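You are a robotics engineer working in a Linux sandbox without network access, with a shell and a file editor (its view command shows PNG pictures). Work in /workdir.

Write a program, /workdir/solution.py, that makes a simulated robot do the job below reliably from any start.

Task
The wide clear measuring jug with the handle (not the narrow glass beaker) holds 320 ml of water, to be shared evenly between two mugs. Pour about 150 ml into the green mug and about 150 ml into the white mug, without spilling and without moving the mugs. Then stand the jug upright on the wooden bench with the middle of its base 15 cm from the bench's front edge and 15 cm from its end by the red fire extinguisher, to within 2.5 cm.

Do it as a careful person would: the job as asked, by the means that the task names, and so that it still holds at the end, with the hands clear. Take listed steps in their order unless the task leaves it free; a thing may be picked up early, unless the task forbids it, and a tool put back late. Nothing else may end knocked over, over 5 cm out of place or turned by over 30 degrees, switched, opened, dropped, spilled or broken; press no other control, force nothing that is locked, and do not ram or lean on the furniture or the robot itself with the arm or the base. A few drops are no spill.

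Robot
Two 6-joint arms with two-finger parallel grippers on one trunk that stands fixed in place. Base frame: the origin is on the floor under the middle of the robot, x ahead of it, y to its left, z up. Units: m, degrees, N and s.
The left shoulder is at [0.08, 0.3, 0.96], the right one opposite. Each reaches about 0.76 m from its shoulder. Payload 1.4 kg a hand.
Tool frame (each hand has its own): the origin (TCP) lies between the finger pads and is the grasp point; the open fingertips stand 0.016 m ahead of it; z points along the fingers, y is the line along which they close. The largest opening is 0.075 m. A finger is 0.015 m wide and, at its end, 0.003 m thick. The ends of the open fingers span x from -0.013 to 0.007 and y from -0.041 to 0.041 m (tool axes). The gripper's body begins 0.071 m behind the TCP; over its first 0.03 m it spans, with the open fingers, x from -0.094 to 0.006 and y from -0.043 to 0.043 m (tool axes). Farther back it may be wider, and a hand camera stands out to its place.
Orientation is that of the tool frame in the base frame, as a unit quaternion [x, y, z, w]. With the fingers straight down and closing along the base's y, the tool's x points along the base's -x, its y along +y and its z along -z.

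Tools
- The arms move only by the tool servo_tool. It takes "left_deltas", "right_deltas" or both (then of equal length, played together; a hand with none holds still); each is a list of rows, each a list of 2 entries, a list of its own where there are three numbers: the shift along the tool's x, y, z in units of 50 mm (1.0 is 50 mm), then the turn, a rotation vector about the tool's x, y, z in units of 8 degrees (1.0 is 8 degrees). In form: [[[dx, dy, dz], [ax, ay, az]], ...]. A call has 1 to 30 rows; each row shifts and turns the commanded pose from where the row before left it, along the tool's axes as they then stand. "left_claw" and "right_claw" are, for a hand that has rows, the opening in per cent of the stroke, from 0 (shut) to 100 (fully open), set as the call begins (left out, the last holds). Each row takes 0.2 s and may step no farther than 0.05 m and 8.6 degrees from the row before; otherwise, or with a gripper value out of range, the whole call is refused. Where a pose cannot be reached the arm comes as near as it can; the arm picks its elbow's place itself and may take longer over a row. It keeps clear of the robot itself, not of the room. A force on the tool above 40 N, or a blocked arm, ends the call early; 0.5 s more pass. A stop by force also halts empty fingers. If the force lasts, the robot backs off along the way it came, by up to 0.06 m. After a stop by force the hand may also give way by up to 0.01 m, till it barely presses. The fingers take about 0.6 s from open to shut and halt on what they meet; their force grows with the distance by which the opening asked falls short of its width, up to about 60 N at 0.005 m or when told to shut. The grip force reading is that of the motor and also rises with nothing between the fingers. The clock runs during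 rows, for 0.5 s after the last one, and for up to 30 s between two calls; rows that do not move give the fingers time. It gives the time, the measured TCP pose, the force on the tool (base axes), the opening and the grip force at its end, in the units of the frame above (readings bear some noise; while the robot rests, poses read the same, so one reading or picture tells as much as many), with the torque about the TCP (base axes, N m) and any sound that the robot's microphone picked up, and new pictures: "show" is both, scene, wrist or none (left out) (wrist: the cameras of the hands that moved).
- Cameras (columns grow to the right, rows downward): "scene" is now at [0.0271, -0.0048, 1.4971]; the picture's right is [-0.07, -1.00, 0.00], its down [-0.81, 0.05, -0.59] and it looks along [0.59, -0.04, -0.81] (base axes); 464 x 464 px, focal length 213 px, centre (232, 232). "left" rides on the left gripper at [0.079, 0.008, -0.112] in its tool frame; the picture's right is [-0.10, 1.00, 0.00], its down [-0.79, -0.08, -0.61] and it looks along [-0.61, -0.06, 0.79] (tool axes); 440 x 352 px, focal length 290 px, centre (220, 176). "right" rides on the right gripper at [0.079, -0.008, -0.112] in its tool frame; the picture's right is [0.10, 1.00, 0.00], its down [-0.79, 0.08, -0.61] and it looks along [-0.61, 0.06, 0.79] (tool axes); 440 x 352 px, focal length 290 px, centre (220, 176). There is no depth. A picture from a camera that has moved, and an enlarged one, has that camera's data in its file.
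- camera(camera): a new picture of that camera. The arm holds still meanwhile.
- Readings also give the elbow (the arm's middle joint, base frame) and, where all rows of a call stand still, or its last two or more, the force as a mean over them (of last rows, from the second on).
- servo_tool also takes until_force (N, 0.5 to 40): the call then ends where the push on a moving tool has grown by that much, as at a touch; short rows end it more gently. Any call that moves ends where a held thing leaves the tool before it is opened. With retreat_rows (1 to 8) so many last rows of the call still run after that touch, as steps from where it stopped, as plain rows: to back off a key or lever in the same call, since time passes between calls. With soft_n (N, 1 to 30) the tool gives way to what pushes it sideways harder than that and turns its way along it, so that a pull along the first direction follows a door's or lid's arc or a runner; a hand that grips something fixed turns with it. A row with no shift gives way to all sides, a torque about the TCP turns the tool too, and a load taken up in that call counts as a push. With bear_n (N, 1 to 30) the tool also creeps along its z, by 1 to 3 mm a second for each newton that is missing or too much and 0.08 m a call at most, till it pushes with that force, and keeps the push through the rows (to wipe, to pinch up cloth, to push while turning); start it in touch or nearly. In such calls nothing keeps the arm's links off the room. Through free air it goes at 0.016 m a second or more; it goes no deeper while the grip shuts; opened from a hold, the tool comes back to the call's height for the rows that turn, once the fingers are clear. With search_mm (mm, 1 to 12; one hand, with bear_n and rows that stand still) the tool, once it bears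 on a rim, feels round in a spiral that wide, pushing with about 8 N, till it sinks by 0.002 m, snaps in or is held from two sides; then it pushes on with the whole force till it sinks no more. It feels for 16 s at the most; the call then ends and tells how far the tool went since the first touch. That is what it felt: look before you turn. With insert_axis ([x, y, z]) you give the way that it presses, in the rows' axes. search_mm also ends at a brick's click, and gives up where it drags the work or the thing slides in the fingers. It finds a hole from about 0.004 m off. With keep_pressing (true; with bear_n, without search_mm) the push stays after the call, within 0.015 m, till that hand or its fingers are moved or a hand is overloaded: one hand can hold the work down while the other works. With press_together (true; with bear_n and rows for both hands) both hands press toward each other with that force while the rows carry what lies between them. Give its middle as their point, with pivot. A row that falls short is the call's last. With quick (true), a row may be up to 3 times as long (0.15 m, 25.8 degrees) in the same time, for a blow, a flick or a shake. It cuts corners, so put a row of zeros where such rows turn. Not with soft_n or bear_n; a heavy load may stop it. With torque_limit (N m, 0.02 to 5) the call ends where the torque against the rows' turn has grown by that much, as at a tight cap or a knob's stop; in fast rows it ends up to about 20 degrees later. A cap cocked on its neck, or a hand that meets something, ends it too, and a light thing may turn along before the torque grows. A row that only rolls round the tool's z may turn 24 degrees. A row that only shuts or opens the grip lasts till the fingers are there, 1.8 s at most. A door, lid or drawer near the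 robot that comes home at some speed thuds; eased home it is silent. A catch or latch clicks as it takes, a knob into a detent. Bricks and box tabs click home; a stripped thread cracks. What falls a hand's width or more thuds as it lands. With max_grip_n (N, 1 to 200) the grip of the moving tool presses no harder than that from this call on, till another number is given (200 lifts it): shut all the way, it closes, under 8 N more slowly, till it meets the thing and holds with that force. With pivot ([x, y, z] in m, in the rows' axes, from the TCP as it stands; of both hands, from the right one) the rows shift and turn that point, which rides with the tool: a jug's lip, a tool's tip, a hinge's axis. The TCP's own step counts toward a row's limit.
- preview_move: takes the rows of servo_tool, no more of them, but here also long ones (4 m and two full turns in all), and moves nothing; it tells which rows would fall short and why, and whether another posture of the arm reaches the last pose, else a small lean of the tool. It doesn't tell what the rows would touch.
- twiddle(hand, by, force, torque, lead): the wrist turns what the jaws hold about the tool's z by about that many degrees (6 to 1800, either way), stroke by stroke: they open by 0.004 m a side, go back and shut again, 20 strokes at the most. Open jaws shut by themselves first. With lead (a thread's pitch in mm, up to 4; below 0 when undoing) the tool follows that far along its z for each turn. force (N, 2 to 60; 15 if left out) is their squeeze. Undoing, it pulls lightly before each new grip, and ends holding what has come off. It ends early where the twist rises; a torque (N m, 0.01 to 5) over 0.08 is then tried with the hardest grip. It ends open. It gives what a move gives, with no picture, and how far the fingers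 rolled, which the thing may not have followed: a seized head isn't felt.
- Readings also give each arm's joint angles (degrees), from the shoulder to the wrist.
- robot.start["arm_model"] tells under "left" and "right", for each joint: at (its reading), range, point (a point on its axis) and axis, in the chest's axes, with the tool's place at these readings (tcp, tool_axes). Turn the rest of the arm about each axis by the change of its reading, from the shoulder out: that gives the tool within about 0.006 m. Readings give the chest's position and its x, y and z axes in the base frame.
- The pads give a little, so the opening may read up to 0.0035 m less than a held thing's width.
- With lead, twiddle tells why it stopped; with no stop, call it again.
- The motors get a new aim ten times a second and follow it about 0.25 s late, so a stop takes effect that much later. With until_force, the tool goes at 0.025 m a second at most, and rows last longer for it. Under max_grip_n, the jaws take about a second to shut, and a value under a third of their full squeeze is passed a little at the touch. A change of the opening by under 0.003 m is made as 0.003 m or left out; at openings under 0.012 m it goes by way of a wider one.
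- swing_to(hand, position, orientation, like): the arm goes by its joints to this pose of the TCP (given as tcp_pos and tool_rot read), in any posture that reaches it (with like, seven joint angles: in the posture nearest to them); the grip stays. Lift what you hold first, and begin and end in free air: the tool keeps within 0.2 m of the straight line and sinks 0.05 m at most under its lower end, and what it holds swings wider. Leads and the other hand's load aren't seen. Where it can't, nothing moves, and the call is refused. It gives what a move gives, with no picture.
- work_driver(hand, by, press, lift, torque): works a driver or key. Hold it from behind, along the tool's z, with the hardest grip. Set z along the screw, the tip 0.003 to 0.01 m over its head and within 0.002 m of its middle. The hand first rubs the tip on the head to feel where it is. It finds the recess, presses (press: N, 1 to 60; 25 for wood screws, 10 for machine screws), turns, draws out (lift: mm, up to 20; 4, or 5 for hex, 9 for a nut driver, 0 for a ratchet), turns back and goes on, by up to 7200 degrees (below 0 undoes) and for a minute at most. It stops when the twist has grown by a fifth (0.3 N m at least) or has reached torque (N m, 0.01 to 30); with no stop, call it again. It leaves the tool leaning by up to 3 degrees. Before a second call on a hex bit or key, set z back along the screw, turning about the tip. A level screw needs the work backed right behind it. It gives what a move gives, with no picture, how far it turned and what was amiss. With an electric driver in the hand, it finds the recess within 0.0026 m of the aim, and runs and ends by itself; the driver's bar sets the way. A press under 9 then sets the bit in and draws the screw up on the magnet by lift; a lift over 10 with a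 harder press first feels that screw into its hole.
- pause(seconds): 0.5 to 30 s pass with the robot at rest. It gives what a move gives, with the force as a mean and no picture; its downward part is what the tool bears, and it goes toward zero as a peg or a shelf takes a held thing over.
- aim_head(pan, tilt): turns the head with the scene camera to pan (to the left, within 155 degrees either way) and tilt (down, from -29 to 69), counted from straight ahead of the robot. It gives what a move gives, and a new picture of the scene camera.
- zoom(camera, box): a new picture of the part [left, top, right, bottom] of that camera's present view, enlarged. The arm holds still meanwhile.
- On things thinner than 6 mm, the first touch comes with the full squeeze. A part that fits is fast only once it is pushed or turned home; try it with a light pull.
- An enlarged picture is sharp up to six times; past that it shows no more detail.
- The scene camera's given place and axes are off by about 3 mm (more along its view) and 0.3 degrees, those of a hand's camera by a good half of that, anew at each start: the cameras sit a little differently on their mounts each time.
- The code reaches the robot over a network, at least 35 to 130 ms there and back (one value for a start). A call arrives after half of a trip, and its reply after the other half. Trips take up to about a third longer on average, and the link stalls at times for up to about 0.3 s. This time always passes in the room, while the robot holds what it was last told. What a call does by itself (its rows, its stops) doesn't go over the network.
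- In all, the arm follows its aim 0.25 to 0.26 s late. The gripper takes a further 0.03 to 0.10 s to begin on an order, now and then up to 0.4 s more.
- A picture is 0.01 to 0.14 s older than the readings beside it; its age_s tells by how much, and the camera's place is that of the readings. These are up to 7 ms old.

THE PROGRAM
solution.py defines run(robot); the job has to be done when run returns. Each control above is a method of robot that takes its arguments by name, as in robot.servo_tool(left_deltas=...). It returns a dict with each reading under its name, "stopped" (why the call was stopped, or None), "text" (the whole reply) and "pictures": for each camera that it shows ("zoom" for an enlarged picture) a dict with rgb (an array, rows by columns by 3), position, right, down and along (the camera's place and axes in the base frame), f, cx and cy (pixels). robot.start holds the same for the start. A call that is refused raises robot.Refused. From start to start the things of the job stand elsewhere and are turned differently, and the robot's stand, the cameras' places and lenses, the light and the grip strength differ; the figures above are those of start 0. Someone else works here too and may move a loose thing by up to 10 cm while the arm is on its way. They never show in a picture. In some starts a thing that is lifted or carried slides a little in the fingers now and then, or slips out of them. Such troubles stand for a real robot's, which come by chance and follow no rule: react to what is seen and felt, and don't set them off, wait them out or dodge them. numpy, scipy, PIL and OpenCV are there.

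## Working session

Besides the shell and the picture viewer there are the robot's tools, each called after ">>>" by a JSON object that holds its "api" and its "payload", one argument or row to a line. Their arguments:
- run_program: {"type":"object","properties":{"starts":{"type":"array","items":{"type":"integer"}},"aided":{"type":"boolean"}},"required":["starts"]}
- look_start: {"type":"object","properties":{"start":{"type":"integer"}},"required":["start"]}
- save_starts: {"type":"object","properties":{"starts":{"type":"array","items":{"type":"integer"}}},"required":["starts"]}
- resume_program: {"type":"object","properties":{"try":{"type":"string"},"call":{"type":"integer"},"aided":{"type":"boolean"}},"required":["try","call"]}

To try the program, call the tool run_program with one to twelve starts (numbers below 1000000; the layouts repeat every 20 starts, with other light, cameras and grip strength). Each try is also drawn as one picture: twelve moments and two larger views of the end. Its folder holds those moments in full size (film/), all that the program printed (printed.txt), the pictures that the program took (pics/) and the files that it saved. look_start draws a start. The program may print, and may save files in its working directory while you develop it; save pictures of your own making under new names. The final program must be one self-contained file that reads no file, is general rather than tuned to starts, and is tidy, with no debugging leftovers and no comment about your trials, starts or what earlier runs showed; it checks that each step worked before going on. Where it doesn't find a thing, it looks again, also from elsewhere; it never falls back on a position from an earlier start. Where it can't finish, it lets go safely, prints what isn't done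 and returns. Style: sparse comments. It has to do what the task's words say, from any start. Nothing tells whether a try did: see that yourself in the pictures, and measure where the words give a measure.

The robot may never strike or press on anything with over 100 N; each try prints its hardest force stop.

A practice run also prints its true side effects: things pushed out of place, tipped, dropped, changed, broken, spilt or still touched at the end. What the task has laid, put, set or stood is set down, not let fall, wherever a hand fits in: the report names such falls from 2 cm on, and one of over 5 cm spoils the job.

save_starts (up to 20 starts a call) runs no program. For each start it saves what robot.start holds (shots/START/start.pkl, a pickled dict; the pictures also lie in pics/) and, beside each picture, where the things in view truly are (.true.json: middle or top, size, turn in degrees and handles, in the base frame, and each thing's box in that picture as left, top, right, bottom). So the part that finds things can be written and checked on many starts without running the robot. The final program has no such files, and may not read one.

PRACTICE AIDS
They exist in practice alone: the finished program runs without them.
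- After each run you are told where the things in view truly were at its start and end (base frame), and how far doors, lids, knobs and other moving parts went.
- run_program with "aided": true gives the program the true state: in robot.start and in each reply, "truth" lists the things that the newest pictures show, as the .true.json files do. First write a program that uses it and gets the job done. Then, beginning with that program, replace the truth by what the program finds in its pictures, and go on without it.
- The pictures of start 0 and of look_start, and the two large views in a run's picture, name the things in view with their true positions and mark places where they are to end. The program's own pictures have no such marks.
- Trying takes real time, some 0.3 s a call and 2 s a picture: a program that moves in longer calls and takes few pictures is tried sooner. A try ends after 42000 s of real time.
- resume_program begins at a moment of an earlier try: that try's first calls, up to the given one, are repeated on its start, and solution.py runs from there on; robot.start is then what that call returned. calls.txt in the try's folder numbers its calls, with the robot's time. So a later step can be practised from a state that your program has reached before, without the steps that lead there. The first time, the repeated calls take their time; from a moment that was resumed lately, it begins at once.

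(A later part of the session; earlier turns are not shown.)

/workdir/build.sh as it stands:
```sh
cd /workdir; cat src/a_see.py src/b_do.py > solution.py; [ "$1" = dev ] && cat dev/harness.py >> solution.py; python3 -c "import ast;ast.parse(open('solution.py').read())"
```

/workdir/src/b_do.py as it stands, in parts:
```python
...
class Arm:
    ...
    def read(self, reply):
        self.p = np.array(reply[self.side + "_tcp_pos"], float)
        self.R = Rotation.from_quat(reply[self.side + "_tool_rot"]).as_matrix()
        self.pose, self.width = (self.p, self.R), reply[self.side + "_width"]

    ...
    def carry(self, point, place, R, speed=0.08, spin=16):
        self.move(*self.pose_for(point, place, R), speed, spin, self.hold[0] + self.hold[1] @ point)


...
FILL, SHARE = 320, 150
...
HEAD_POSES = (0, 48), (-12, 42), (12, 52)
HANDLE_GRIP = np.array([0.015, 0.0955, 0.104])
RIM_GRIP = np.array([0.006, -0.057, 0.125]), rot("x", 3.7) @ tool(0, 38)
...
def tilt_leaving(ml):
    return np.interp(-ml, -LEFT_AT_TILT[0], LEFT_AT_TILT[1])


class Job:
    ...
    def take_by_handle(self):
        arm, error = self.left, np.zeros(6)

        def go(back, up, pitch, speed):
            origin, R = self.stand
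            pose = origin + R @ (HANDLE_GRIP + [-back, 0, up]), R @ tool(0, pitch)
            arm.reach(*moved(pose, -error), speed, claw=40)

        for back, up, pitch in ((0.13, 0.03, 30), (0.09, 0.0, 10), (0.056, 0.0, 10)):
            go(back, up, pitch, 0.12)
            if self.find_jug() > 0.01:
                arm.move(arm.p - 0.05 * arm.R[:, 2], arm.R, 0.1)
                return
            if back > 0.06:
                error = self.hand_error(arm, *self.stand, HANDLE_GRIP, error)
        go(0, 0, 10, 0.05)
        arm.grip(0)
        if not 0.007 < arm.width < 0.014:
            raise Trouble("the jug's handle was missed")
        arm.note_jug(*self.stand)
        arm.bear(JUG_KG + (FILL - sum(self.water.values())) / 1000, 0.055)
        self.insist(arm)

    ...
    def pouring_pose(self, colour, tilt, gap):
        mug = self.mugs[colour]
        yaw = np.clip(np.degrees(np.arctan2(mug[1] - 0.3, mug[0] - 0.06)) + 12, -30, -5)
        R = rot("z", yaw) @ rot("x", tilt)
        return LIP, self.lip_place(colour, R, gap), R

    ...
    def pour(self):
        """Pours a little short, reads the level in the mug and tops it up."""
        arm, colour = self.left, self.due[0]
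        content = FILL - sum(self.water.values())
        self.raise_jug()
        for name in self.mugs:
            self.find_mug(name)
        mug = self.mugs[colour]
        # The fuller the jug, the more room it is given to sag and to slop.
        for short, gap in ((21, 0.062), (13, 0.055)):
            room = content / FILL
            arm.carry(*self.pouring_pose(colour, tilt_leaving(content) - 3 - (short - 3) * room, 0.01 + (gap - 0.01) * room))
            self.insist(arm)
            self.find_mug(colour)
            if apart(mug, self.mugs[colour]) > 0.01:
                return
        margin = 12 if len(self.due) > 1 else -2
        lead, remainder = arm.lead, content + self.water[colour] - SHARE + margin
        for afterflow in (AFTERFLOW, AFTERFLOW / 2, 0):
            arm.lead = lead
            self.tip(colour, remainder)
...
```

```bash
cd /workdir && cat src/a_see.py
```

```text
"""Share the jug's water between two mugs, then stand the jug near the bench's corner.

The left hand pours, holding the jug by its handle. The corner is beyond its reach, so the
right hand then takes the jug over by the rim. Units: m, degrees, ml.
"""
import itertools

import cv2
import numpy as np
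from scipy.spatial.transform import Rotation

UP = np.array([0.0, 0.0, 1.0])
ZERO = np.zeros(3)


class Trouble(Exception):
    """A step that could not be done."""


def rot(axis, degrees):
    return Rotation.from_euler(axis, degrees, degrees=True).as_matrix()


def turn(vector):
    return Rotation.from_rotvec(vector, degrees=True).as_matrix()


def rotvec(R):
    return Rotation.from_matrix(R).as_rotvec(degrees=True)


def tilt_of(R):
    return np.degrees(np.arccos(np.clip(R[2, 2], -1, 1)))


def yaw_of(R):
    return np.degrees(np.arctan2(R[1, 0], R[0, 0]))


def ring(radius, angle, z):
    """Points round the z axis; angle 0 is -y and 90 is +x."""
    radius, angle, z = np.broadcast_arrays(radius, np.radians(angle), z)
    return np.stack([radius * np.sin(angle), -radius * np.cos(angle), z], -1)


# ---- Shapes. Origins lie in the middle of the base; the jug's spout is at -y, its handle at +y.

JUG_HEIGHT = 0.1436
JUG_MIDDLE = np.array([0, 0, 0.1])
LIP = np.array([0, -0.07, 0.1445])
MUG_HEIGHT, MUG_RADIUS, MUG_BORE, MUG_FLOOR = 0.095, 0.039, 0.035, 0.005
MUG_ML_PER_M = np.pi * MUG_BORE ** 2 * 1e6


def jug_wall(angle, z, offset=0.0):
    spout = np.exp(-(((angle + 180) % 360 - 180) / 17.4) ** 2)
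    flare = 0.0111 * np.clip((z - 0.11) / (JUG_HEIGHT - 0.11), 0, 1)
    return ring(0.0501 + 0.069 * z + spout * flare + offset, angle, z)


def jug_scale():
    """Points on the red ticks and figures."""
    points = []
    for i, z in enumerate((0.1214, 0.1084, 0.0953, 0.0813, 0.0673, 0.0521)):
        points += [(a, z) for a in np.arange(68.6, 78 if i % 2 else 85, 2.66)]
        if i % 2 == 0:
            figures = np.arange(89.3, 101 if i else 111, 3.55)
            points += [(a, z + dz) for a in figures for dz in (-0.0014, 0.0014)]
    return jug_wall(*np.array(points).T, -0.0008)


JUG_RIM = jug_wall(np.r_[-180:-30:6, -30:30:4, 30:180:6], JUG_HEIGHT, -0.0015)
JUG_SCALE = jug_scale()
JUG_SKIN = jug_wall(*np.meshgrid(np.r_[-180:180:10], np.linspace(0, JUG_HEIGHT, 15))).reshape(-1, 3)


def facing(eye, radius):
    """The angle that faces each eye, and how far from it a cylinder's outline lies."""
    x, y = eye[:, :1], eye[:, 1:2]
    half = np.arccos(np.clip(radius / np.hypot(x, y), -1, 1))
    return np.degrees(np.arctan2(x, -y)), np.degrees(half)


def jug_lines(eye):
    """What an eye sees of the jug: (kind of evidence, points, weight)."""
    face, half = facing(eye, 0.0501 + 0.069 * eye[:, 2:])
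    z, bar = np.linspace(0.012, 0.11, 14), np.linspace(0.045, 0.112, 10)
    width = 0.005 + 0.0069 * np.minimum(abs((eye[:, 1:2] - 0.095) / eye[:, :1]), 1)
    lines = [("bright", JUG_RIM, 1.2), ("red", JUG_SCALE, 1.0),
             ("edge", ring(0.0477, face + np.linspace(-70, 70, 16), 0.0037), 0.2)]
    for side in (-1, 1):
        lines.append(("edge", jug_wall(face + side * half, z), 0.25))
        lines.append(("dark", ring(0.0919 + 0.03 * bar + side * width, 180, bar), 0.15))
    return lines


def mug_lines(eye):
    face, half = facing(eye, MUG_RADIUS)
    z, arc = np.linspace(0.012, 0.088, 14), np.linspace(-70, 70, 16)
    return [("bright", ring(0.0373, np.r_[0:360:10], 0.0934), 0.5),
            ("step", ring(MUG_RADIUS, face + half, z), 0.4),
            ("step", ring(MUG_RADIUS, face - half, z), 0.4),
            ("step", ring(0.0374, face + arc, 0.0016), 0.4),
            ("step", ring(0.0383, face + 180 + arc, 0.0941), 0.4)]


# ---- Pictures

DIRECTIONS = 12
BLURS = (7, 3.5, 1.6, 0.5)


def blur(image, sigma):
    return cv2.GaussianBlur(image, (0, 0), sigma)


def in_noise_units(values):
    return values / (1.48 * np.median(abs(values)) + 1e-3)


def line_filters():
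    y, x = np.mgrid[-11:12, -11:12]
    for a in np.arange(DIRECTIONS) * np.pi / DIRECTIONS:
        across = (x * np.cos(a) + y * np.sin(a)) / 1.1
        along = (y * np.cos(a) - x * np.sin(a)) / 4
        bell = np.exp(-(across ** 2 + along ** 2) / 2)
        ridge, step = (1 - across ** 2) * bell, across * bell
        ridge -= bell * ridge.sum() / bell.sum()
        yield np.float32(ridge / np.linalg.norm(ridge)), np.float32(step / np.linalg.norm(step))


RIDGE_FILTERS, STEP_FILTERS = zip(*line_filters())


class View:
    """A picture with its camera, and the fitting of shapes to it."""

    def __init__(self, picture):
        self.rgb = np.float32(picture["rgb"])
        self.position = np.array(picture["position"], float)
        self.axes = np.array([picture[k] for k in ("right", "down", "along")], float)
        self.f, self.centre = picture["f"], np.array([picture["cx"], picture["cy"]], float)
        self.cues, self.levels = None, {}

    def project(self, points):
        q = (points - self.position) @ self.axes.T
        return self.centre + self.f * q[..., :2] / q[..., 2:]

    def sample(self, image, points):
        uv = np.float32(self.project(points) - 0.5)
        return cv2.remap(np.float32(image), uv[..., 0], uv[..., 1], cv2.INTER_LINEAR)

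    def colour(self, name):
        r, g, b = blur(self.rgb, 0.8).transpose(2, 0, 1)
        wood = (r > 1.4 * b) & (r > 1.05 * g) & (g > 1.08 * b)
        if name == "wood":
            return wood
        if name == "green":
            return (g > 1.2 * r) & (g > 1.2 * b)
        high, low = np.max([r, g, b], 0), np.min([r, g, b], 0)
        return (low > 0.68 * high) & (low > 1.1 * np.median(g[wood] if wood.any() else g))

    def find_cues(self):
        """Per direction, how much each pixel looks like a line; faint lines count as strong ones."""
        def directed(image, filters):
            return in_noise_units(np.stack([cv2.filter2D(image, -1, k) for k in filters]))

        r, g, b = self.rgb.transpose(2, 0, 1)
        grey, red = (r + g + b) / 3, r - 2 * g + b
        ridge, step = directed(grey, RIDGE_FILTERS), directed(grey, STEP_FILTERS) ** 2
        power = ridge ** 2 + step
        busy = blur(power.mean(0), 2.5)
        line = ridge ** 2 / (ridge ** 2 + 6 + 0.7 * busy)
        step += 0.3 * (directed(red, STEP_FILTERS) ** 2 + directed(r - b, STEP_FILTERS) ** 2)
        red = blur(red, 0.8) + 128 - cv2.medianBlur(np.uint8(np.clip(red + 128, 0, 255)), 15)
        red = np.maximum(in_noise_units(red), 0) ** 2
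        return {"bright": line * (ridge > 0), "dark": line * (ridge < 0), "red": [red / (red + 20)],
                "edge": power / (power + 8 + 1.5 * busy),
                "step": step / (step + 10 + 4 * blur(step.mean(0), 2.5))}

    def evidence(self, kind, level):
        if (kind, level) not in self.levels:
            self.cues = self.cues or self.find_cues()
            s = BLURS[level]
            maps = [np.pad(blur(m, s) - blur(m, 2.5 * s + 4), 2) for m in self.cues[kind]]
            self.levels[kind, level] = np.float32(np.vstack(maps) * np.sqrt(1 + s * s / 2))
        return self.levels[kind, level]

    def score(self, shape, origins, turns, level):
        """How well the picture bears out the shape at each of many poses."""
        height, width = self.rgb.shape[:2]
        A = np.float32(self.axes @ turns).transpose(0, 2, 1)
        shift = np.float32((origins - self.position) @ self.axes.T)[:, None]
        total = 0
        for kind, points, weight in shape(np.einsum("nji,nj->ni", turns, self.position - origins)):
            q = np.float32(points) @ A + shift
            u, v = (self.centre[i] + 1.5 + self.f * q[..., i] / q[..., 2] for i in (0, 1))
            normal = np.arctan2(-np.gradient(u, axis=1), np.gradient(v, axis=1))
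            layer = 0 if kind == "red" else np.round(normal * DIRECTIONS / np.pi) % DIRECTIONS
            u, v = np.clip(u, 0, width + 3), np.clip(v, 0, height + 3) + layer * (height + 4)
            values = cv2.remap(self.evidence(kind, level), np.float32(u), np.float32(v), cv2.INTER_LINEAR)
            total = total + weight * values.mean(1)
        return total

    def fit(self, shape, origin, R, shift, swing, trust=0.004):
        """The best pose near a guess that may be off by shift and swing: origin, turn, score."""
        rng = np.random.default_rng(0)
        spread = np.r_[shift * np.ones(3), swing * np.ones(3)]

        def poses(x):
            turns = turn(x[:, 3:] * spread[3:]) @ R
            return origin + (R - turns) @ JUG_MIDDLE + x[:, :3] * spread[:3], turns

        def pixels(x):
            origins, turns = poses(x)
            probes = np.r_[JUG_RIM[::22], [ZERO]]
            return self.project(origins[:, None] + probes @ turns.transpose(0, 2, 1)).reshape(len(x), -1)

        def merit(x, level):
            return self.score(shape, *poses(x), level) - trust * (x * x).sum(1)

        seeds = np.r_[[np.zeros(6)], rng.normal(size=(12000, 6))]
        seeds = seeds[np.argsort(-merit(seeds, 0))[:400]]
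        spots, unused = pixels(seeds), np.ones(len(seeds), bool)
        J = (pixels(0.1 * np.eye(6)) - pixels(-0.1 * np.eye(6))) / 0.2
        starts = [np.zeros(6)]
        while unused.any() and len(starts) < 10:
            i = np.argmax(unused)
            unused &= abs(spots - spots[i]).max(1) > 18
            starts.append(seeds[i])

        def climb(mean, reach, levels):
            cover = np.linalg.inv(J @ J.T / reach ** 2 + 2 * np.eye(6))
            for level in levels:
                x = np.r_[[mean], rng.multivariate_normal(mean, cover, 200)]
                step = x[np.argsort(-merit(x, level))[:20]] - mean
                mean, cover = mean + step.mean(0), 0.4 * cover + 0.6 * step.T @ step / 20
            return mean

        tops = np.array([climb(x, 9, [1] * 4 + [2] * 4 + [3] * 4) for x in starts])
        best = tops[np.argmax(merit(tops, 3))]
        tops = np.array([best] + [climb(best, 4, [2] * 2 + [3] * 9) for _ in range(3)])
        origins, turns = poses(tops[[np.argmax(merit(tops, 3))]])
        return origins[0], turns[0], self.score(shape, origins, turns, 3)[0]

    def mug_colour(self, name, origins):
        """The share of each place's wall that has the colour, less that of its surroundings."""
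        face, half = facing(self.position - origins, MUG_RADIUS)
        angle, z = (v.ravel() for v in np.meshgrid(np.linspace(-50, 50, 5), (0.02, 0.045, 0.07)))
        mask, origins = self.colour(name), origins[:, None]
        wall = self.sample(mask, origins + ring(MUG_RADIUS, face + angle, z)).mean(1)
        beside = self.sample(mask, origins + ring(0.056, face + half * np.where(angle > 0, 1, -1), z))
        return wall - beside.mean(1)

    def likely_places(self, shape, height, colour=None):
        """The best few places on the bench for an upright thing."""
        x, y = np.mgrid[0.42:0.82:0.004, -0.5:0.6:0.004].reshape(2, -1)
        places = np.c_[x, y, np.full(len(x), height)]
        merit = self.score(shape, places, np.tile(np.eye(3), (len(x), 1, 1)), 2)
        if colour:
            merit += self.mug_colour(colour, places)
        for _ in range(4):
            best = places[np.argmax(merit)]
            merit[np.linalg.norm(places - best, axis=1) < 0.035] = -np.inf
            yield best

    def water_in(self, mug):
        """Millilitres by the bluish line on the mug's far wall; None where none shows."""
        eye = self.position - mug
        z = np.arange(0.076, 0.02, -0.00025)
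        points = ring(MUG_BORE, facing(eye[None], MUG_BORE)[0] + np.linspace(135, 225, 61), z[:, None])
        at_rim = points + (eye - points) * (MUG_HEIGHT - points[..., 2:]) / (eye[2] - points[..., 2:])
        seen = np.hypot(at_rim[..., 0], at_rim[..., 1]) < MUG_BORE - 0.002
        r, g, b = np.log(self.sample(self.rgb, mug + points) + 1).transpose(2, 0, 1)
        cue = 1.5 * (g + b - 2 * r) - g
        cue = cv2.blur(cue, (1, 4))
        rise = np.where(seen[8:], cue[8:] - cue[:-8], np.nan)
        rows = np.isfinite(rise).sum(1) >= 12
        if not rows.any():
            return None
        strength = np.nanpercentile(rise[rows], 35, axis=1)
        if strength.max() < 0.15:
            return None
        return (z[4:-4][rows][np.argmax(strength)] - MUG_FLOOR) * MUG_ML_PER_M

    def top_down(self, image, xs, ys, height):
        x, y = np.meshgrid(xs, ys, indexing="ij")
        return self.sample(image, np.stack([x, y, np.full_like(x, height)], -1))

    def rough_corner(self, height):
        """The near right corner of the largest stretch of wood."""
        xs, ys = np.arange(0.3, 0.85, 0.004), np.arange(-0.8, 0.5, 0.004)
        wood = np.uint8(self.top_down(self.colour("wood"), xs, ys, height) > 0.5)
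        wood = cv2.morphologyEx(wood, cv2.MORPH_OPEN, np.ones((3, 3)))
        count, labels, stats, _ = cv2.connectedComponentsWithStats(wood)
        if count < 2:
            return None
        wood = labels == 1 + np.argmax(stats[1:, cv2.CC_STAT_AREA])
        front = np.argmax(wood.sum(1) > 0.6 * wood.sum(1).max())
        return np.array([xs[front], np.median(ys[np.argmax(wood[front:front + 25], 1)]), height])

    def bench_edges(self, rough):
        """The front edge as x(y) and the right end as y(x), each a line; None where unclear."""
        def line(across, along, rise):
            found = across[np.argmax(rise, 0)]
            keep = abs(found - np.median(found)) < 0.012
            for _ in range(3):
                if keep.mean() < 0.5:
                    return None
                fitted = np.polyfit(along[keep], found[keep], 1)
                keep = abs(found - np.polyval(fitted, along)) < 0.003
            return fitted

        wood, near = np.float32(self.colour("wood")), np.arange(-0.05, 0.07, 0.001)
        xs, ys = rough[0] + near, rough[1] + np.arange(0.05, 0.3, 0.002)
        light = cv2.blur(self.top_down(self.rgb.mean(2), xs, ys, rough[2]), (9, 1))
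        inside = self.top_down(wood, xs, ys, rough[2])
        front = line(xs[2:-2], ys, (light[4:] - light[:-4]) * inside[:-4] * inside[4:])
        xs, ys = rough[0] + np.arange(0.04, 0.24, 0.002), rough[1] + near
        inside = cv2.blur(self.top_down(wood, xs, ys, rough[2]).T, (1, 9))
        end = line(ys[4:-4], xs, inside[8:] - inside[:-8])
        return None if front is None or end is None else (front, end)
```

```bash
cd /workdir && cat dev/harness.py
```

```text
# ======== dev harness
import pickle as _pk, time as _tm, traceback as _tb
np.set_printoptions(precision=1, suppress=True, linewidth=200)
_LOG, _FITS, _OUT, _ST, _JOB, _W, _HAND = [], [], open('dbg.txt', 'w'), {'time': 0, 'truth': None, 'n': 0}, [], [], []
def _say(*a):
    print('%3d %6.1f' % (_ST['n'], _ST['time']), *a, file=_OUT, flush=True)
class _Robot:
    def __init__(s, r): s._r, s.start, s.Refused = r, r.start, r.Refused
    def __getattr__(s, name):
        def call(**k):
            r = getattr(s._r, name)(**k); _ST['n'] += 1; _ST['time'] = r.get('time', _ST['time'])
            if r.get('pictures') and r.get('truth'): _ST['truth'] = r['truth']
            _LOG.append((name, k, {a: b for a, b in r.items() if a not in ('arm_model', 'pictures')}))
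            if r.get('stopped'): _say('STOPPED', r['stopped']); print('STOPPED', _ST['n'], r['stopped'][:60])
            for l in r.get('text', '').splitlines():
                if any(w in l.lower() for w in ('sound', 'short', 'heard', 'thud', 'click', 'reach')): _say('TEXT', l[:200])
            return r
        return call
def _wrap(cls, name, after):
    f = getattr(cls, name)
    def g(s, *a, **k):
        r = f(s, *a, **k); after(s, r, *a, **k); return r
    setattr(cls, name, g)
def _pic(v): return dict(rgb=np.uint8(v.rgb), position=v.position, right=v.axes[0], down=v.axes[1], along=v.axes[2], f=v.f, cx=v.centre[0], cy=v.centre[1])
def _fit(v, r, shape, origin, R, *a):
    import sys
    who = [sys._getframe(i).f_code.co_name for i in (2, 3, 4)]
    T = _ST['truth'] or []; tr = ''
    if shape is jug_lines:
        j = [o for o in T if o['name'] == 'measuring jug']
        if j: tr = 'TRUE dc %s tilt %s' % ((r[0] + r[1] @ [0, .0153, .0725] - j[0]['centre']) * 1000, j[0]['tilt'])
    _say('FIT', '<'.join(who), shape.__name__[:3], 'score %.2f' % r[2], 'at', r[0] * 1000, 'moved', (r[0] + r[1] @ LIP - origin - R @ LIP) * 1000, rotvec(r[1] @ R.T), 'tilt %.1f yaw %.1f' % (tilt_of(r[1]), yaw_of(r[1])), tr)
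    _FITS.append(dict(n=_ST['n'], who=who, shape=shape.__name__, pic=_pic(v), guess=(origin, R), args=a, fit=r, truth=T))
def _hand(arm, tag):
    v = View(arm.robot.camera(camera=arm.side)['pictures'][arm.side])
    _HAND.append(dict(n=_ST['n'], tag=tag, side=arm.side, pic=_pic(v), pose=arm.pose, hold=arm.hold, width=arm.width))
def _follow(arm, r, poses, **k):
    x = ''
    if arm.hold:
        o, R = arm.jug(); x = 'tilt %.1f base z %.0f' % (tilt_of(R), (o[2] - _JOB[0].bench) * 1000)
        if tilt_of(R) > 20:
            m = min(_JOB[0].mugs.values(), key=lambda m: np.linalg.norm((m - o - R @ LIP)[:2])); x += ' lip %s' % ((o + R @ LIP - m - MUG_HEIGHT * UP) * 1000)
        x += ' lead %.0f' % (np.linalg.norm(arm.lead[:3]) * 1000)
    _say(arm.side, len(poses), 'err', (arm.p - poses[-1][0]) * 1000, rotvec(arm.R @ poses[-1][1].T), 'w %.4f' % arm.width, x)
    if k.get('claw') == 0: _hand(arm, 'grip')
_wrap(View, 'fit', _fit); _wrap(Arm, 'play', _follow)
_wrap(Job, '__init__', lambda s, r, *a: _JOB.append(s))
_wrap(Job, 'hand_error', lambda s, r, *a: _say('HANDERR', r[:3] * 1000, r[3:]))
_wrap(View, 'water_in', lambda s, r, *a: (_say('WATER', r), _W.append(r and round(r))))
_wrap(Job, 'find_goal', lambda s, r: _say('GOAL', s.goal * 1000))
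_wrap(Job, 'tip', lambda s, r, c, rem: (_W.append('%s%.0f' % (c[0], rem)), _say('TIP', c, rem), _hand(s.left, 'tip')))
_wrap(Job, 'insist', lambda s, r, arm: _hand(arm, 'sight'))
_run = run
def run(robot):
    r = _Robot(robot); _ST['truth'] = robot.start.get('truth'); t = _tm.process_time()
    try:
        _run(r)
    except Exception:
        _tb.print_exc(); _say(_tb.format_exc())
    try:
        j = _JOB[0]
        v = j.look(np.mean(list(j.mugs.values()), 0) + [0, -.03, 0], .2)
        _FITS.append(dict(n=_ST['n'], who=['puddle'], pic=dict(rgb=np.uint8(v.rgb))))
        print('WATERS', *_W); print('FINAL', [round(j.find_mug(c).water_in(j.mugs[c]) or 0) for c in ('green', 'white')], 'time', _ST['time'], 'widths', *[round(h['width'] * 1e4) for h in _HAND])
    except Exception:
        _tb.print_exc()
    _pk.dump(dict(log=_LOG, fits=_FITS, hand=_HAND, start={a: b for a, b in robot.start.items() if a != 'pictures'}), open('dbg.pkl', 'wb'))
```

```bash
cd /workdir && python3 - <<'E'
s=open('src/b_do.py').read()
s=s.replace("HANDLE_GRIP = np.array([0.015, 0.0955, 0.104])","HANDLE_GRIP = np.array([0.002, 0.0955, 0.089])")
s=s.replace("((0.13, 0.03, 30), (0.09, 0.0, 10), (0.056, 0.0, 10))","((0.12, 0.04, 30), (0.08, 0.005, 10), (0.045, 0.0, 10))")
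s=s.replace("""        for short, gap in ((21, 0.062), (13, 0.055)):
            room = content / FILL
            arm.carry(*self.pouring_pose(colour, tilt_leaving(content) - 3 - (short - 3) * room, 0.01 + (gap - 0.01) * room))
""","""        for short, gap in np.array([[18, 0.052], [10, 0.045]]) * content / FILL + [3, 0.01]:
            arm.carry(*self.pouring_pose(colour, tilt_leaving(content) - short, gap))
""")
open('src/b_do.py','w').write(s)
E
sh build.sh && python3 dev/fake.py "[0,4,5,6,8,9,10,13]" 2>&1 | tail -40; ls runs | tail
```

```text
Done: the green mug holds about 138 ml.
Done: the white mug holds about 160 ml.
Done: the jug stands 0 mm from its place.
0 calls 42 clear 12 ik 0.0 q4min 51 j5 59 j7 84 16l18:27 17l4:27
Done: the green mug holds about 137 ml.
Done: the white mug holds about 157 ml.
Done: the jug stands 0 mm from its place.
4 calls 42 clear 12 ik 0.0 q4min 52 j5 59 j7 83 16l18:29 17l4:30
Done: the green mug holds about 138 ml.
Done: the white mug holds about 157 ml.
Done: the jug stands 0 mm from its place.
5 calls 42 clear 12 ik 0.0 q4min 64 j5 60 j7 83 
Done: the green mug holds about 137 ml.
Done: the white mug holds about 157 ml.
Done: the jug stands 0 mm from its place.
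6 calls 42 clear 12 ik 0.0 q4min 49 j5 59 j7 83 18l30:24 19l24:24
Done: the green mug holds about 135 ml.
Done: the white mug holds about 155 ml.
Done: the jug stands 0 mm from its place.
8 calls 42 clear 12 ik 0.0 q4min 67 j5 59 j7 82 
Done: the green mug holds about 139 ml.
Done: the white mug holds about 159 ml.
Done: the jug stands 0 mm from its place.
9 calls 42 clear 12 ik 0.0 q4min 45 j5 60 j7 84 16l18:19 17l4:20 18l30:23 19l24:25
Done: the green mug holds about 136 ml.
Done: the white mug holds about 154 ml.
Done: the jug stands 0 mm from its place.
10 calls 42 clear 12 ik 0.0 q4min 41 j5 61 j7 82 16l17:22 17l4:23 18l30:26 19l24:27 35r19:28 36r4:22 37r4:23 38r4:28 39r8:29 40r7:29 41r11:15 42r16:18
Done: the green mug holds about 139 ml.
Done: the white mug holds about 158 ml.
Done: the jug stands 0 mm from its place.
13 calls 42 clear 12 ik 0.0 q4min 49 j5 60 j7 84 16l17:28 17l4:28 18l30:24 19l24:24
012_start26
012_start27
012_start28
012_start29
012_start30
012_start31
013_start29
014_start29
015_start29
016_start22
```

```bash
cd /workdir && sh build.sh dev && cat dev/fake.py | head -90
```

```text
import sys,json,glob,pickle;sys.path.insert(0,'/workdir')
import kin,numpy as np
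src=open('/workdir/src/a_see.py').read()+open('/workdir/src/b_do.py').read()
G={};exec(src,G);globals().update({k:v for k,v in G.items() if not k.startswith('__')})
np.set_printoptions(precision=1,suppress=True,linewidth=200)
class Refused(Exception): pass
class Fake:
    Refused=Refused
    def __init__(s,n,block=(),V=False):
        s.start=pickle.load(open(f'/workdir/shots/{n}/start.pkl','rb'));s.V=V
        T=json.load(open(glob.glob(f'/workdir/shots/{n}/pics/*scene*.true.json')[0]));T=T if isinstance(T,list) else T['things']
        g=lambda n:[o for o in T if o['name'].startswith(n)]
        d=lambda o,k:np.r_[np.array(o['centre'][:2])-k*np.array([np.cos(np.radians(o['yaw'])),np.sin(np.radians(o['yaw']))]),.86]
        s.mugs=dict(zip(('green','white'),[d(m,.019) for m in g('mug')]));s.jug=d(g('measuring')[0],.0153),np.eye(3)
        s.goal=np.array(g('wash bench')[0]['top'])-[.16,.41,0]
        s.c={h:(np.array(s.start[h+'_tcp_pos']),Rotation.from_quat(s.start[h+'_tool_rot']).as_matrix()) for h in('left','right')}
        s.m=dict(s.c);s.q={h:np.array(s.start[h+'_joint angles']) for h in s.c};s.w={h:.075 for h in s.c};s.hold={};s.n=0;s.block=block
        s.mg={};s.left=320;s.ml=dict(green=0,white=0);s.clear=9;s.worst=0;s.qmin=99;s.j5=0;s.j7=0
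    def reply(s,stopped=None):
        r=dict(stopped=stopped)
        for h in s.c: r[h+'_tcp_pos']=s.m[h][0];r[h+'_tool_rot']=Rotation.from_matrix(s.m[h][1]).as_quat();r[h+'_width']=s.w[h]
        return r
    def pause(s,seconds): return s.reply()
    def settle(s,h,k=1):
        c=s.c[h]
        if h not in s.hold: s.m[h]=c;return
        if len(s.hold)==2: return
        sag=(0.2+s.left/1000)*LEAD_PER_KG*k*(1.15 if s.m[h][0][0]>.6 and s.left<250 else 1)
        for f in np.linspace(1,0,41):
            m=moved(c,-sag*f);o,R=m[0]+m[1]@s.hold[h][0],m[1]@s.hold[h][1]
            if o[2]>=.8599 or tilt_of(R)>20: break
        s.m[h]=m;s.jug=o,R
        P=o+JUG_SKIN@R.T
        for mu in s.mugs.values():
            s.clear=min(s.clear,np.hypot(np.maximum(np.linalg.norm((P-mu)[:,:2],axis=1)-.039,0),np.maximum(P[:,2]-.955,0)).min())
        eq=np.interp(tilt_of(R),LEFT_AT_TILT[1],LEFT_AT_TILT[0])
        if eq<s.left:
            col=min(s.mugs,key=lambda c:apart(s.mugs[c],o+R@LIP));s.ml[col]+=s.left-eq;s.left=eq
            if s.V: print('      flow',col,round(tilt_of(R),1),(o+R@LIP-s.mugs[col]-[0,0,.095])*1000)
    def servo_tool(s,**k):
        h='left' if 'left_deltas' in k else 'right';rows=k[h+'_deltas'];s.n+=1
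        assert 1<=len(rows)<=30,len(rows)
        cl=k.get(h+'_claw')
        if cl==0: s.w[h]=.0099 if h=='left' else .007;p,R=s.m[h];s.hold[h]=R.T@(s.jug[0]-p),R.T@s.jug[1]
        elif cl: s.w[h]=cl*.00075;s.hold.pop(h,0)
        for i,(d,a) in enumerate(rows):
            assert np.linalg.norm(d)<=1 and np.linalg.norm(a)*8<=8.6,(s.n,d,a)
            p,R=s.c[h];s.c[h]=p+R@np.array(d)*.05,R@turn(np.array(a)*8);s.settle(h)
            if i%4==0 or i==len(rows)-1:
                s.q[h],e=kin.ik(h,*s.c[h],s.q[h]);s.worst=max(s.worst,e);s.qmin=min(s.qmin,s.q[h][3]);s.j5=max(s.j5,abs(s.q[h][4]));s.j7=max(s.j7,abs(s.q[h][6]))
                L=kin.fk(h,s.q[h],links=True);s.mg[s.n]=min(s.mg.get(s.n,(99,))[0],(.5163-np.linalg.norm(L[4]-L[1]))*1000-e),h[0],len(rows)
                if e>1 and s.V: print('   IK',s.n,h,i,e,s.q[h])
        st=None
        if h in s.hold and s.left>250 and s.block and s.c[h][0][2]-s.m[h][0][2]>.047:
            s.c[h]=s.m[h];s.settle(h,.7);st='stopped in row 9: the arm was blocked'
        if s.V: print(s.n,h,len(rows),s.m[h][0]*1000,'jug',s.jug[0]*1000,round(tilt_of(s.jug[1]),1),round(yaw_of(s.jug[1])),'clear %.0f'%(s.clear*1000),st or '')
        return s.reply(st)
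class V:
    def __init__(s,ml): s.ml=ml
    def water_in(s,m): return s.ml
def fm(j,c): j.mugs[c]=j.robot.mugs[c].copy();return V(j.robot.ml[c])
def fj(j): j.stand=j.robot.jug[0].copy(),rot('z',yaw_of(j.robot.jug[1]));return 0
def fg(j): j.goal=j.robot.goal
def sg(j,arm,*a): arm.note_jug(*j.robot.jug);return True
Job.find_mug,Job.find_jug,Job.find_goal,Job.sight=fm,fj,fg,sg
Job.turn_head=lambda j:None;Job.hand_error=lambda j,*a:a[-1]
if __name__=='__main__':
  for n in eval(sys.argv[1]):
    f=Fake(n,block='b' in sys.argv,V='v' in sys.argv);import io,contextlib
    run(f);print(n,'calls',f.n,'clear %.0f'%(f.clear*1000),'ik %.1f'%f.worst,'q4min %.0f j5 %.0f j7 %.0f'%(f.qmin,f.j5,f.j7),' '.join('%d%s%d:%.0f'%(k,v[1],v[2],v[0]) for k,v in f.mg.items() if v[0]<30))
```

>>> {"api": "run_program", "payload": {
  "starts": [25,28,29,30,24,26,33,36]
}}

```text
start 25: the program ran to its end; ended at 178 s after 107 calls; force stops 0; side effects: none; picture: runs/017_start25/film.png
truly, at the start (base frame, m): measuring jug middle [0.585, 0.232, 0.932], turned 90.0 degrees; mug middle [0.573, 0.063, 0.907], turned 105.0 degrees; mug middle [0.581, -0.08, 0.907], turned -156.0 degrees; wash bench top [0.79, 0.16, 0.86], turned -90.0 degrees; lab beaker middle [0.58, 0.4, 0.907], turned 90.0 degrees; nozzle rig hood middle [0.789, 0.321, 1.051], turned to -0.0 degrees (shut 0.0, open 100.0)
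truly, at the end (base frame, m): measuring jug middle [0.639, -0.24, 0.932], turned 25.0 degrees; mug middle [0.573, 0.063, 0.907], turned 105.0 degrees; mug middle [0.581, -0.08, 0.907], turned -156.0 degrees; wash bench top [0.79, 0.16, 0.86], turned -90.0 degrees; lab beaker middle [0.58, 0.4, 0.907], turned 90.0 degrees; teaspoon middle [0.66, 0.5, 0.867], turned -180.0 degrees; nozzle rig hood middle [0.789, 0.321, 1.051], turned to -0.0 degrees (shut 0.0, open 100.0)
truly, parts that move: nozzle rig hood turns from 0 (shut) to 100 (open) degrees: -0 at the start, -0 to -0 on the way, -0 at the end; ultrasonic bath start button slides from 0 (shut) to 4 (open) mm: -0 at the start, -0 to -0 on the way, -0 at the end; nozzle rig pump button slides from 0 (shut) to 4 (open) mm: -0 at the start, -0 to -0 on the way, -0 at the end; kettle lid turns from 0 (shut) to 82 (open) degrees: -0 at the start, -0 to -0 on the way, -0 at the end; kettle switch turns from 0 (shut) to 14 (open) degrees: 0 at the start, 0 to 0 on the way, 0 at the end
STOPPED 28 stopped in row 15 (left hand): the arm was blocked; the comm
STOPPED 38 stopped in row 6 (left hand): the arm was blocked; the comma
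Done: the green mug holds about 145 ml.
Done: the white mug holds about 152 ml.
Done: the jug stands 3 mm from its place.
WATERS g182 145 w23 153
FINAL [145, 153] time 175.1 widths 97 97 97 97 97 97 97 97 97 97 76 76

start 28: the program ran to its end; ended at 188 s after 110 calls; force stops 0; side effects: none; picture: runs/017_start28/film.png
truly, at the start (base frame, m): measuring jug middle [0.583, 0.285, 0.932], turned 90.0 degrees; mug middle [0.575, 0.119, 0.907], turned 169.0 degrees; mug middle [0.62, -0.026, 0.907], turned 6.0 degrees; wash bench top [0.79, 0.21, 0.86], turned -90.0 degrees; lab beaker middle [0.58, 0.45, 0.907], turned 90.0 degrees; nozzle rig hood middle [0.789, 0.371, 1.051], turned to -0.0 degrees (shut 0.0, open 100.0)
truly, at the end (base frame, m): measuring jug middle [0.649, -0.196, 0.932], turned 26.0 degrees; mug middle [0.575, 0.119, 0.907], turned 169.0 degrees; mug middle [0.62, -0.026, 0.907], turned 6.0 degrees; wash bench top [0.79, 0.21, 0.86], turned -90.0 degrees; lab beaker middle [0.58, 0.45, 0.907], turned 90.0 degrees; teaspoon middle [0.66, 0.55, 0.867], turned -180.0 degrees; nozzle rig hood middle [0.789, 0.371, 1.051], turned to -0.0 degrees (shut 0.0, open 100.0)
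truly, parts that move: nozzle rig hood turns from 0 (shut) to 100 (open) degrees: -0 at the start, -0 to -0 on the way, -0 at the end; nozzle rig pump button slides from 0 (shut) to 4 (open) mm: -0 at the start, -0 to -0 on the way, -0 at the end; ultrasonic bath start button slides from 0 (shut) to 4 (open) mm: -0 at the start, -0 to -0 on the way, -0 at the end; kettle lid turns from 0 (shut) to 82 (open) degrees: -0 at the start, -0 to -0 on the way, -0 at the end; kettle switch turns from 0 (shut) to 14 (open) degrees: 0 at the start, 0 to 0 on the way, 0 at the end
STOPPED 30 stopped in row 9 (left hand): the arm was blocked; the comma
Done: the green mug holds about 159 ml.
Done: the white mug holds about 166 ml.
Done: the jug stands 5 mm from its place.
WATERS g182 130 g183 160 w8 166
FINAL [153, 166] time 184.8 widths 91 91 91 91 91 91 91 91 89 89 89 82 79

start 29: the program ran to its end; ended at 186 s after 111 calls; force stops 0; side effects: none; picture: runs/017_start29/film.png
truly, at the start (base frame, m): measuring jug middle [0.59, 0.18, 0.932], turned 90.0 degrees; mug middle [0.59, 0.018, 0.907], turned 90.0 degrees; mug middle [0.551, -0.144, 0.907], turned 163.0 degrees; wash bench top [0.79, 0.11, 0.86], turned -90.0 degrees; lab beaker middle [0.58, 0.35, 0.907], turned 90.0 degrees; spray nozzle middle [0.56, 0.48, 0.875], turned 90.0 degrees; teaspoon middle [0.66, 0.45, 0.867], turned -180.0 degrees; spray nozzle middle [0.56, 0.54, 0.875], turned 90.0 degrees; kettle switch middle [0.803, -0.227, 0.898], turned to 0.0 degrees (shut 0.0, open 14.0); nozzle rig hood middle [0.789, 0.271, 1.051], turned to -0.0 degrees (shut 0.0, open 100.0)
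truly, at the end (base frame, m): measuring jug middle [0.646, -0.288, 0.932], turned 24.0 degrees; mug middle [0.59, 0.018, 0.907], turned 90.0 degrees; mug middle [0.551, -0.144, 0.907], turned 163.0 degrees; wash bench top [0.79, 0.11, 0.86], turned -90.0 degrees; lab beaker middle [0.58, 0.35, 0.907], turned 90.0 degrees; spray nozzle middle [0.56, 0.48, 0.875], turned 90.0 degrees; teaspoon middle [0.66, 0.45, 0.867], turned -180.0 degrees; nozzle rig hood middle [0.789, 0.271, 1.051], turned to -0.0 degrees (shut 0.0, open 100.0)
truly, parts that move: kettle switch turns from 0 (shut) to 14 (open) degrees: 0 at the start, 0 to 0 on the way, 0 at the end; nozzle rig hood turns from 0 (shut) to 100 (open) degrees: -0 at the start, -0 to -0 on the way, -0 at the end; ultrasonic bath start button slides from 0 (shut) to 4 (open) mm: -0 at the start, -0 to -0 on the way, -0 at the end; nozzle rig pump button slides from 0 (shut) to 4 (open) mm: -0 at the start, -0 to -0 on the way, -0 at the end; kettle lid turns from 0 (shut) to 82 (open) degrees: -0 at the start, -0 to -0 on the way, -0 at the end
STOPPED 31 stopped in row 9 (left hand): the arm was blocked; the comma
STOPPED 38 stopped in row 6 (left hand): the arm was blocked; the comma
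Done: the green mug holds about 159 ml.
Done: the white mug holds about 160 ml.
Done: the jug stands 3 mm from its place.
WATERS g182 127 g180 160 w8 161
FINAL [152, 160] time 183.8 widths 97 97 97 97 95 95 95 95 95 95 95 71 71

start 30: the program ran to its end; ended at 191 s after 114 calls; force stops 0; side effects: none; picture: runs/017_start30/film.png
truly, at the start (base frame, m): measuring jug middle [0.652, 0.246, 0.932], turned 90.0 degrees; mug middle [0.623, 0.078, 0.907], turned -5.0 degrees; mug middle [0.651, -0.072, 0.907], turned -100.0 degrees; wash bench top [0.84, 0.16, 0.86], turned -90.0 degrees; lab beaker middle [0.63, 0.4, 0.907], turned 90.0 degrees; teaspoon middle [0.71, 0.5, 0.867], turned -180.0 degrees
truly, at the end (base frame, m): measuring jug middle [0.693, -0.239, 0.932], turned 29.0 degrees; mug middle [0.623, 0.078, 0.907], turned -5.0 degrees; mug middle [0.651, -0.072, 0.907], turned -100.0 degrees; wash bench top [0.84, 0.16, 0.86], turned -90.0 degrees; kettle switch middle [0.853, -0.177, 0.898], turned to 0.0 degrees (shut 0.0, open 14.0); lab beaker middle [0.63, 0.4, 0.907], turned 90.0 degrees; kettle lid middle [0.951, -0.125, 1.075], turned to -0.0 degrees (shut 0.0, open 82.0); kettle middle [0.95, -0.153, 0.974], turned -90.0 degrees; spray nozzle middle [0.61, 0.53, 0.875], turned 90.0 degrees; spray nozzle middle [0.61, 0.59, 0.875], turned 90.0 degrees; cap middle [1.05, -0.33, 0.989], turned -90.0 degrees; kettle base middle [0.95, -0.122, 0.871], turned -90.0 degrees; teaspoon middle [0.71, 0.5, 0.867], turned -180.0 degrees; lab bottle middle [1.05, -0.33, 0.928], turned -90.0 degrees; spray nozzle middle [0.61, 0.65, 0.875], turned 90.0 degrees
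truly, parts that move: nozzle rig hood turns from 0 (shut) to 100 (open) degrees: -0 at the start, -0 to -0 on the way, -0 at the end; nozzle rig pump button slides from 0 (shut) to 4 (open) mm: -0 at the start, -0 to -0 on the way, -0 at the end; ultrasonic bath timer dial turns from 0 (shut) to 90 (open) degrees: 0 at the start, 0 to 0 on the way, 0 at the end; ultrasonic bath start button slides from 0 (shut) to 4 (open) mm: -0 at the start, -0 to -0 on the way, -0 at the end; kettle lid turns from 0 (shut) to 82 (open) degrees: -0 at the start, -0 to -0 on the way, -0 at the end; kettle switch turns from 0 (shut) to 14 (open) degrees: 0 at the start, 0 to 0 on the way, 0 at the end
Trouble: a place was out of the right hand's reach
Trouble: a place was out of the right hand's reach
Done: the green mug holds about 157 ml.
Done: the white mug holds about 151 ml.
Done: the jug stands 1 mm from its place.
WATERS g182 121 g174 158 w10 151
FINAL [150, 150] time 188.6 widths 99 99 96 96 96 96 96 96 96 96 96 70 70

start 24: the program ran to its end; ended at 187 s after 105 calls; force stops 0; side effects: none; picture: runs/017_start24/film.png
truly, at the start (base frame, m): measuring jug middle [0.617, 0.239, 0.932], turned 90.0 degrees; mug middle [0.624, 0.058, 0.907], turned -21.0 degrees; mug middle [0.6, -0.072, 0.907], turned 90.0 degrees; wash bench top [0.79, 0.16, 0.86], turned -90.0 degrees; lab beaker middle [0.58, 0.4, 0.907], turned 90.0 degrees; spray nozzle middle [0.56, 0.53, 0.875], turned 90.0 degrees; teaspoon middle [0.66, 0.5, 0.867], turned -180.0 degrees; kettle switch middle [0.803, -0.177, 0.898], turned to 0.0 degrees (shut 0.0, open 14.0); nozzle rig hood middle [0.789, 0.321, 1.051], turned to -0.0 degrees (shut 0.0, open 100.0)
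truly, at the end (base frame, m): measuring jug middle [0.642, -0.243, 0.932], turned 24.0 degrees; mug middle [0.624, 0.058, 0.907], turned -21.0 degrees; mug middle [0.6, -0.072, 0.907], turned 90.0 degrees; wash bench top [0.79, 0.16, 0.86], turned -90.0 degrees; lab beaker middle [0.58, 0.4, 0.907], turned 90.0 degrees; teaspoon middle [0.66, 0.5, 0.867], turned -180.0 degrees; nozzle rig hood middle [0.789, 0.321, 1.051], turned to -0.0 degrees (shut 0.0, open 100.0)
truly, parts that move: kettle switch turns from 0 (shut) to 14 (open) degrees: 0 at the start, 0 to 0 on the way, 0 at the end; nozzle rig hood turns from 0 (shut) to 100 (open) degrees: -0 at the start, -0 to -0 on the way, -0 at the end; ultrasonic bath start button slides from 0 (shut) to 4 (open) mm: -0 at the start, -0 to -0 on the way, -0 at the end; nozzle rig pump button slides from 0 (shut) to 4 (open) mm: -0 at the start, -0 to -0 on the way, -0 at the end; kettle lid turns from 0 (shut) to 82 (open) degrees: -0 at the start, -0 to -0 on the way, -0 at the end
Done: the green mug holds about 151 ml.
Done: the white mug holds about 142 ml.
Done: the jug stands 3 mm from its place.
WATERS g182 126 g179 151 w17 142
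FINAL [149, 141] time 183.5 widths 94 94 94 94 90 90 90 90 86 86 86 79 76

start 26: the program ran to its end; ended at 189 s after 113 calls; force stops 0; side effects: none; picture: runs/017_start26/film.png
truly, at the start (base frame, m): measuring jug middle [0.589, 0.241, 0.932], turned 90.0 degrees; mug middle [0.577, 0.065, 0.907], turned -16.0 degrees; mug middle [0.604, -0.106, 0.907], turned 174.0 degrees; wash bench top [0.79, 0.16, 0.86], turned -90.0 degrees; nozzle rig hood middle [0.789, 0.321, 1.051], turned to -0.0 degrees (shut 0.0, open 100.0)
truly, at the end (base frame, m): measuring jug middle [0.646, -0.241, 0.932], turned 24.0 degrees; mug middle [0.577, 0.065, 0.907], turned -16.0 degrees; mug middle [0.604, -0.106, 0.907], turned 175.0 degrees; wash bench top [0.79, 0.16, 0.86], turned -90.0 degrees; lab beaker middle [0.58, 0.4, 0.907], turned 90.0 degrees; spray nozzle middle [0.56, 0.53, 0.875], turned 90.0 degrees; teaspoon middle [0.66, 0.5, 0.867], turned -180.0 degrees; nozzle rig hood middle [0.789, 0.321, 1.051], turned to -0.0 degrees (shut 0.0, open 100.0)
truly, parts that move: nozzle rig hood turns from 0 (shut) to 100 (open) degrees: -0 at the start, -0 to -0 on the way, -0 at the end; ultrasonic bath start button slides from 0 (shut) to 4 (open) mm: -0 at the start, -0 to -0 on the way, -0 at the end; nozzle rig pump button slides from 0 (shut) to 4 (open) mm: -0 at the start, -0 to -0 on the way, -0 at the end; kettle lid turns from 0 (shut) to 82 (open) degrees: -0 at the start, -0 to -0 on the way, -0 at the end; kettle switch turns from 0 (shut) to 14 (open) degrees: 0 at the start, 0 to 0 on the way, 0 at the end
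Done: the green mug holds about 153 ml.
Done: the white mug holds about 143 ml.
Done: the jug stands 4 mm from its place.
WATERS g182 133 g186 154 w14 143
FINAL [152, 143] time 186.6 widths 97 97 97 97 97 97 97 97 94 94 94 80 78

start 33: the program ran to its end; ended at 190 s after 112 calls; force stops 0; side effects: none; picture: runs/017_start33/film.png
truly, at the start (base frame, m): measuring jug middle [0.589, 0.193, 0.932], turned 90.0 degrees; mug middle [0.544, 0.009, 0.907], turned -176.0 degrees; mug middle [0.598, -0.125, 0.907], turned -158.0 degrees; wash bench top [0.79, 0.11, 0.86], turned -90.0 degrees; lab beaker middle [0.58, 0.35, 0.907], turned 90.0 degrees; spray nozzle middle [0.56, 0.48, 0.875], turned 90.0 degrees; kettle switch middle [0.803, -0.227, 0.898], turned to 0.0 degrees (shut 0.0, open 14.0); nozzle rig hood middle [0.789, 0.271, 1.051], turned to -0.0 degrees (shut 0.0, open 100.0)
truly, at the end (base frame, m): measuring jug middle [0.645, -0.292, 0.932], turned 24.0 degrees; mug middle [0.544, 0.009, 0.907], turned -176.0 degrees; mug middle [0.598, -0.125, 0.907], turned -158.0 degrees; wash bench top [0.79, 0.11, 0.86], turned -90.0 degrees; lab beaker middle [0.58, 0.35, 0.907], turned 90.0 degrees; spray nozzle middle [0.56, 0.48, 0.875], turned 90.0 degrees; spray nozzle middle [0.56, 0.54, 0.875], turned 90.0 degrees; teaspoon middle [0.66, 0.45, 0.867], turned -180.0 degrees; nozzle rig hood middle [0.789, 0.271, 1.051], turned to -0.0 degrees (shut 0.0, open 100.0)
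truly, parts that move: kettle switch turns from 0 (shut) to 14 (open) degrees: 0 at the start, 0 to 0 on the way, 0 at the end; nozzle rig hood turns from 0 (shut) to 100 (open) degrees: -0 at the start, -0 to -0 on the way, -0 at the end; ultrasonic bath start button slides from 0 (shut) to 4 (open) mm: -0 at the start, -0 to -0 on the way, -0 at the end; nozzle rig pump button slides from 0 (shut) to 4 (open) mm: -0 at the start, -0 to -0 on the way, -0 at the end; kettle lid turns from 0 (shut) to 82 (open) degrees: -0 at the start, -0 to -0 on the way, -0 at the end
Done: the green mug holds about 154 ml.
Done: the white mug holds about 152 ml.
Done: the jug stands 3 mm from its place.
WATERS g182 133 g186 155 w13 152
FINAL [153, 152] time 187.3 widths 97 94 94 94 94 94 94 94 90 90 90 74 70

start 36: the program ran to its end; ended at 189 s after 115 calls; force stops 0; side effects: none; picture: runs/017_start36/film.png
truly, at the start (base frame, m): measuring jug middle [0.597, 0.29, 0.932], turned 90.0 degrees; mug middle [0.566, 0.119, 0.907], turned 130.0 degrees; mug middle [0.558, -0.04, 0.907], turned 24.0 degrees; wash bench top [0.79, 0.21, 0.86], turned -90.0 degrees; lab beaker middle [0.58, 0.45, 0.907], turned 90.0 degrees; nozzle rig hood middle [0.789, 0.371, 1.051], turned to -0.0 degrees (shut 0.0, open 100.0); kettle switch middle [0.803, -0.127, 0.898], turned to 0.0 degrees (shut 0.0, open 14.0)
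truly, at the end (base frame, m): measuring jug middle [0.646, -0.191, 0.932], turned 28.0 degrees; mug middle [0.566, 0.119, 0.907], turned 130.0 degrees; mug middle [0.558, -0.04, 0.907], turned 24.0 degrees; wash bench top [0.79, 0.21, 0.86], turned -90.0 degrees; lab beaker middle [0.58, 0.45, 0.907], turned 90.0 degrees; teaspoon middle [0.66, 0.55, 0.867], turned -180.0 degrees; nozzle rig hood middle [0.789, 0.371, 1.051], turned to -0.0 degrees (shut 0.0, open 100.0); spray nozzle middle [0.56, 0.7, 0.875], turned 90.0 degrees
truly, parts that move: nozzle rig hood turns from 0 (shut) to 100 (open) degrees: -0 at the start, -0 to -0 on the way, -0 at the end; kettle switch turns from 0 (shut) to 14 (open) degrees: 0 at the start, 0 to 0 on the way, 0 at the end; nozzle rig pump button slides from 0 (shut) to 4 (open) mm: -0 at the start, -0 to -0 on the way, -0 at the end; ultrasonic bath timer dial turns from 0 (shut) to 90 (open) degrees: 0 at the start, 0 to 0 on the way, 0 at the end; ultrasonic bath start button slides from 0 (shut) to 4 (open) mm: -0 at the start, -0 to -0 on the way, -0 at the end; kettle lid turns from 0 (shut) to 82 (open) degrees: -0 at the start, -0 to -0 on the way, -0 at the end
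Done: the green mug holds about 155 ml.
Done: the white mug holds about 157 ml.
Done: the jug stands 3 mm from its place.
WATERS g182 127 g180 156 w12 158
FINAL [149, 158] time 186.4 widths 99 99 99 99 95 92 92 92 88 88 88 82 78
```

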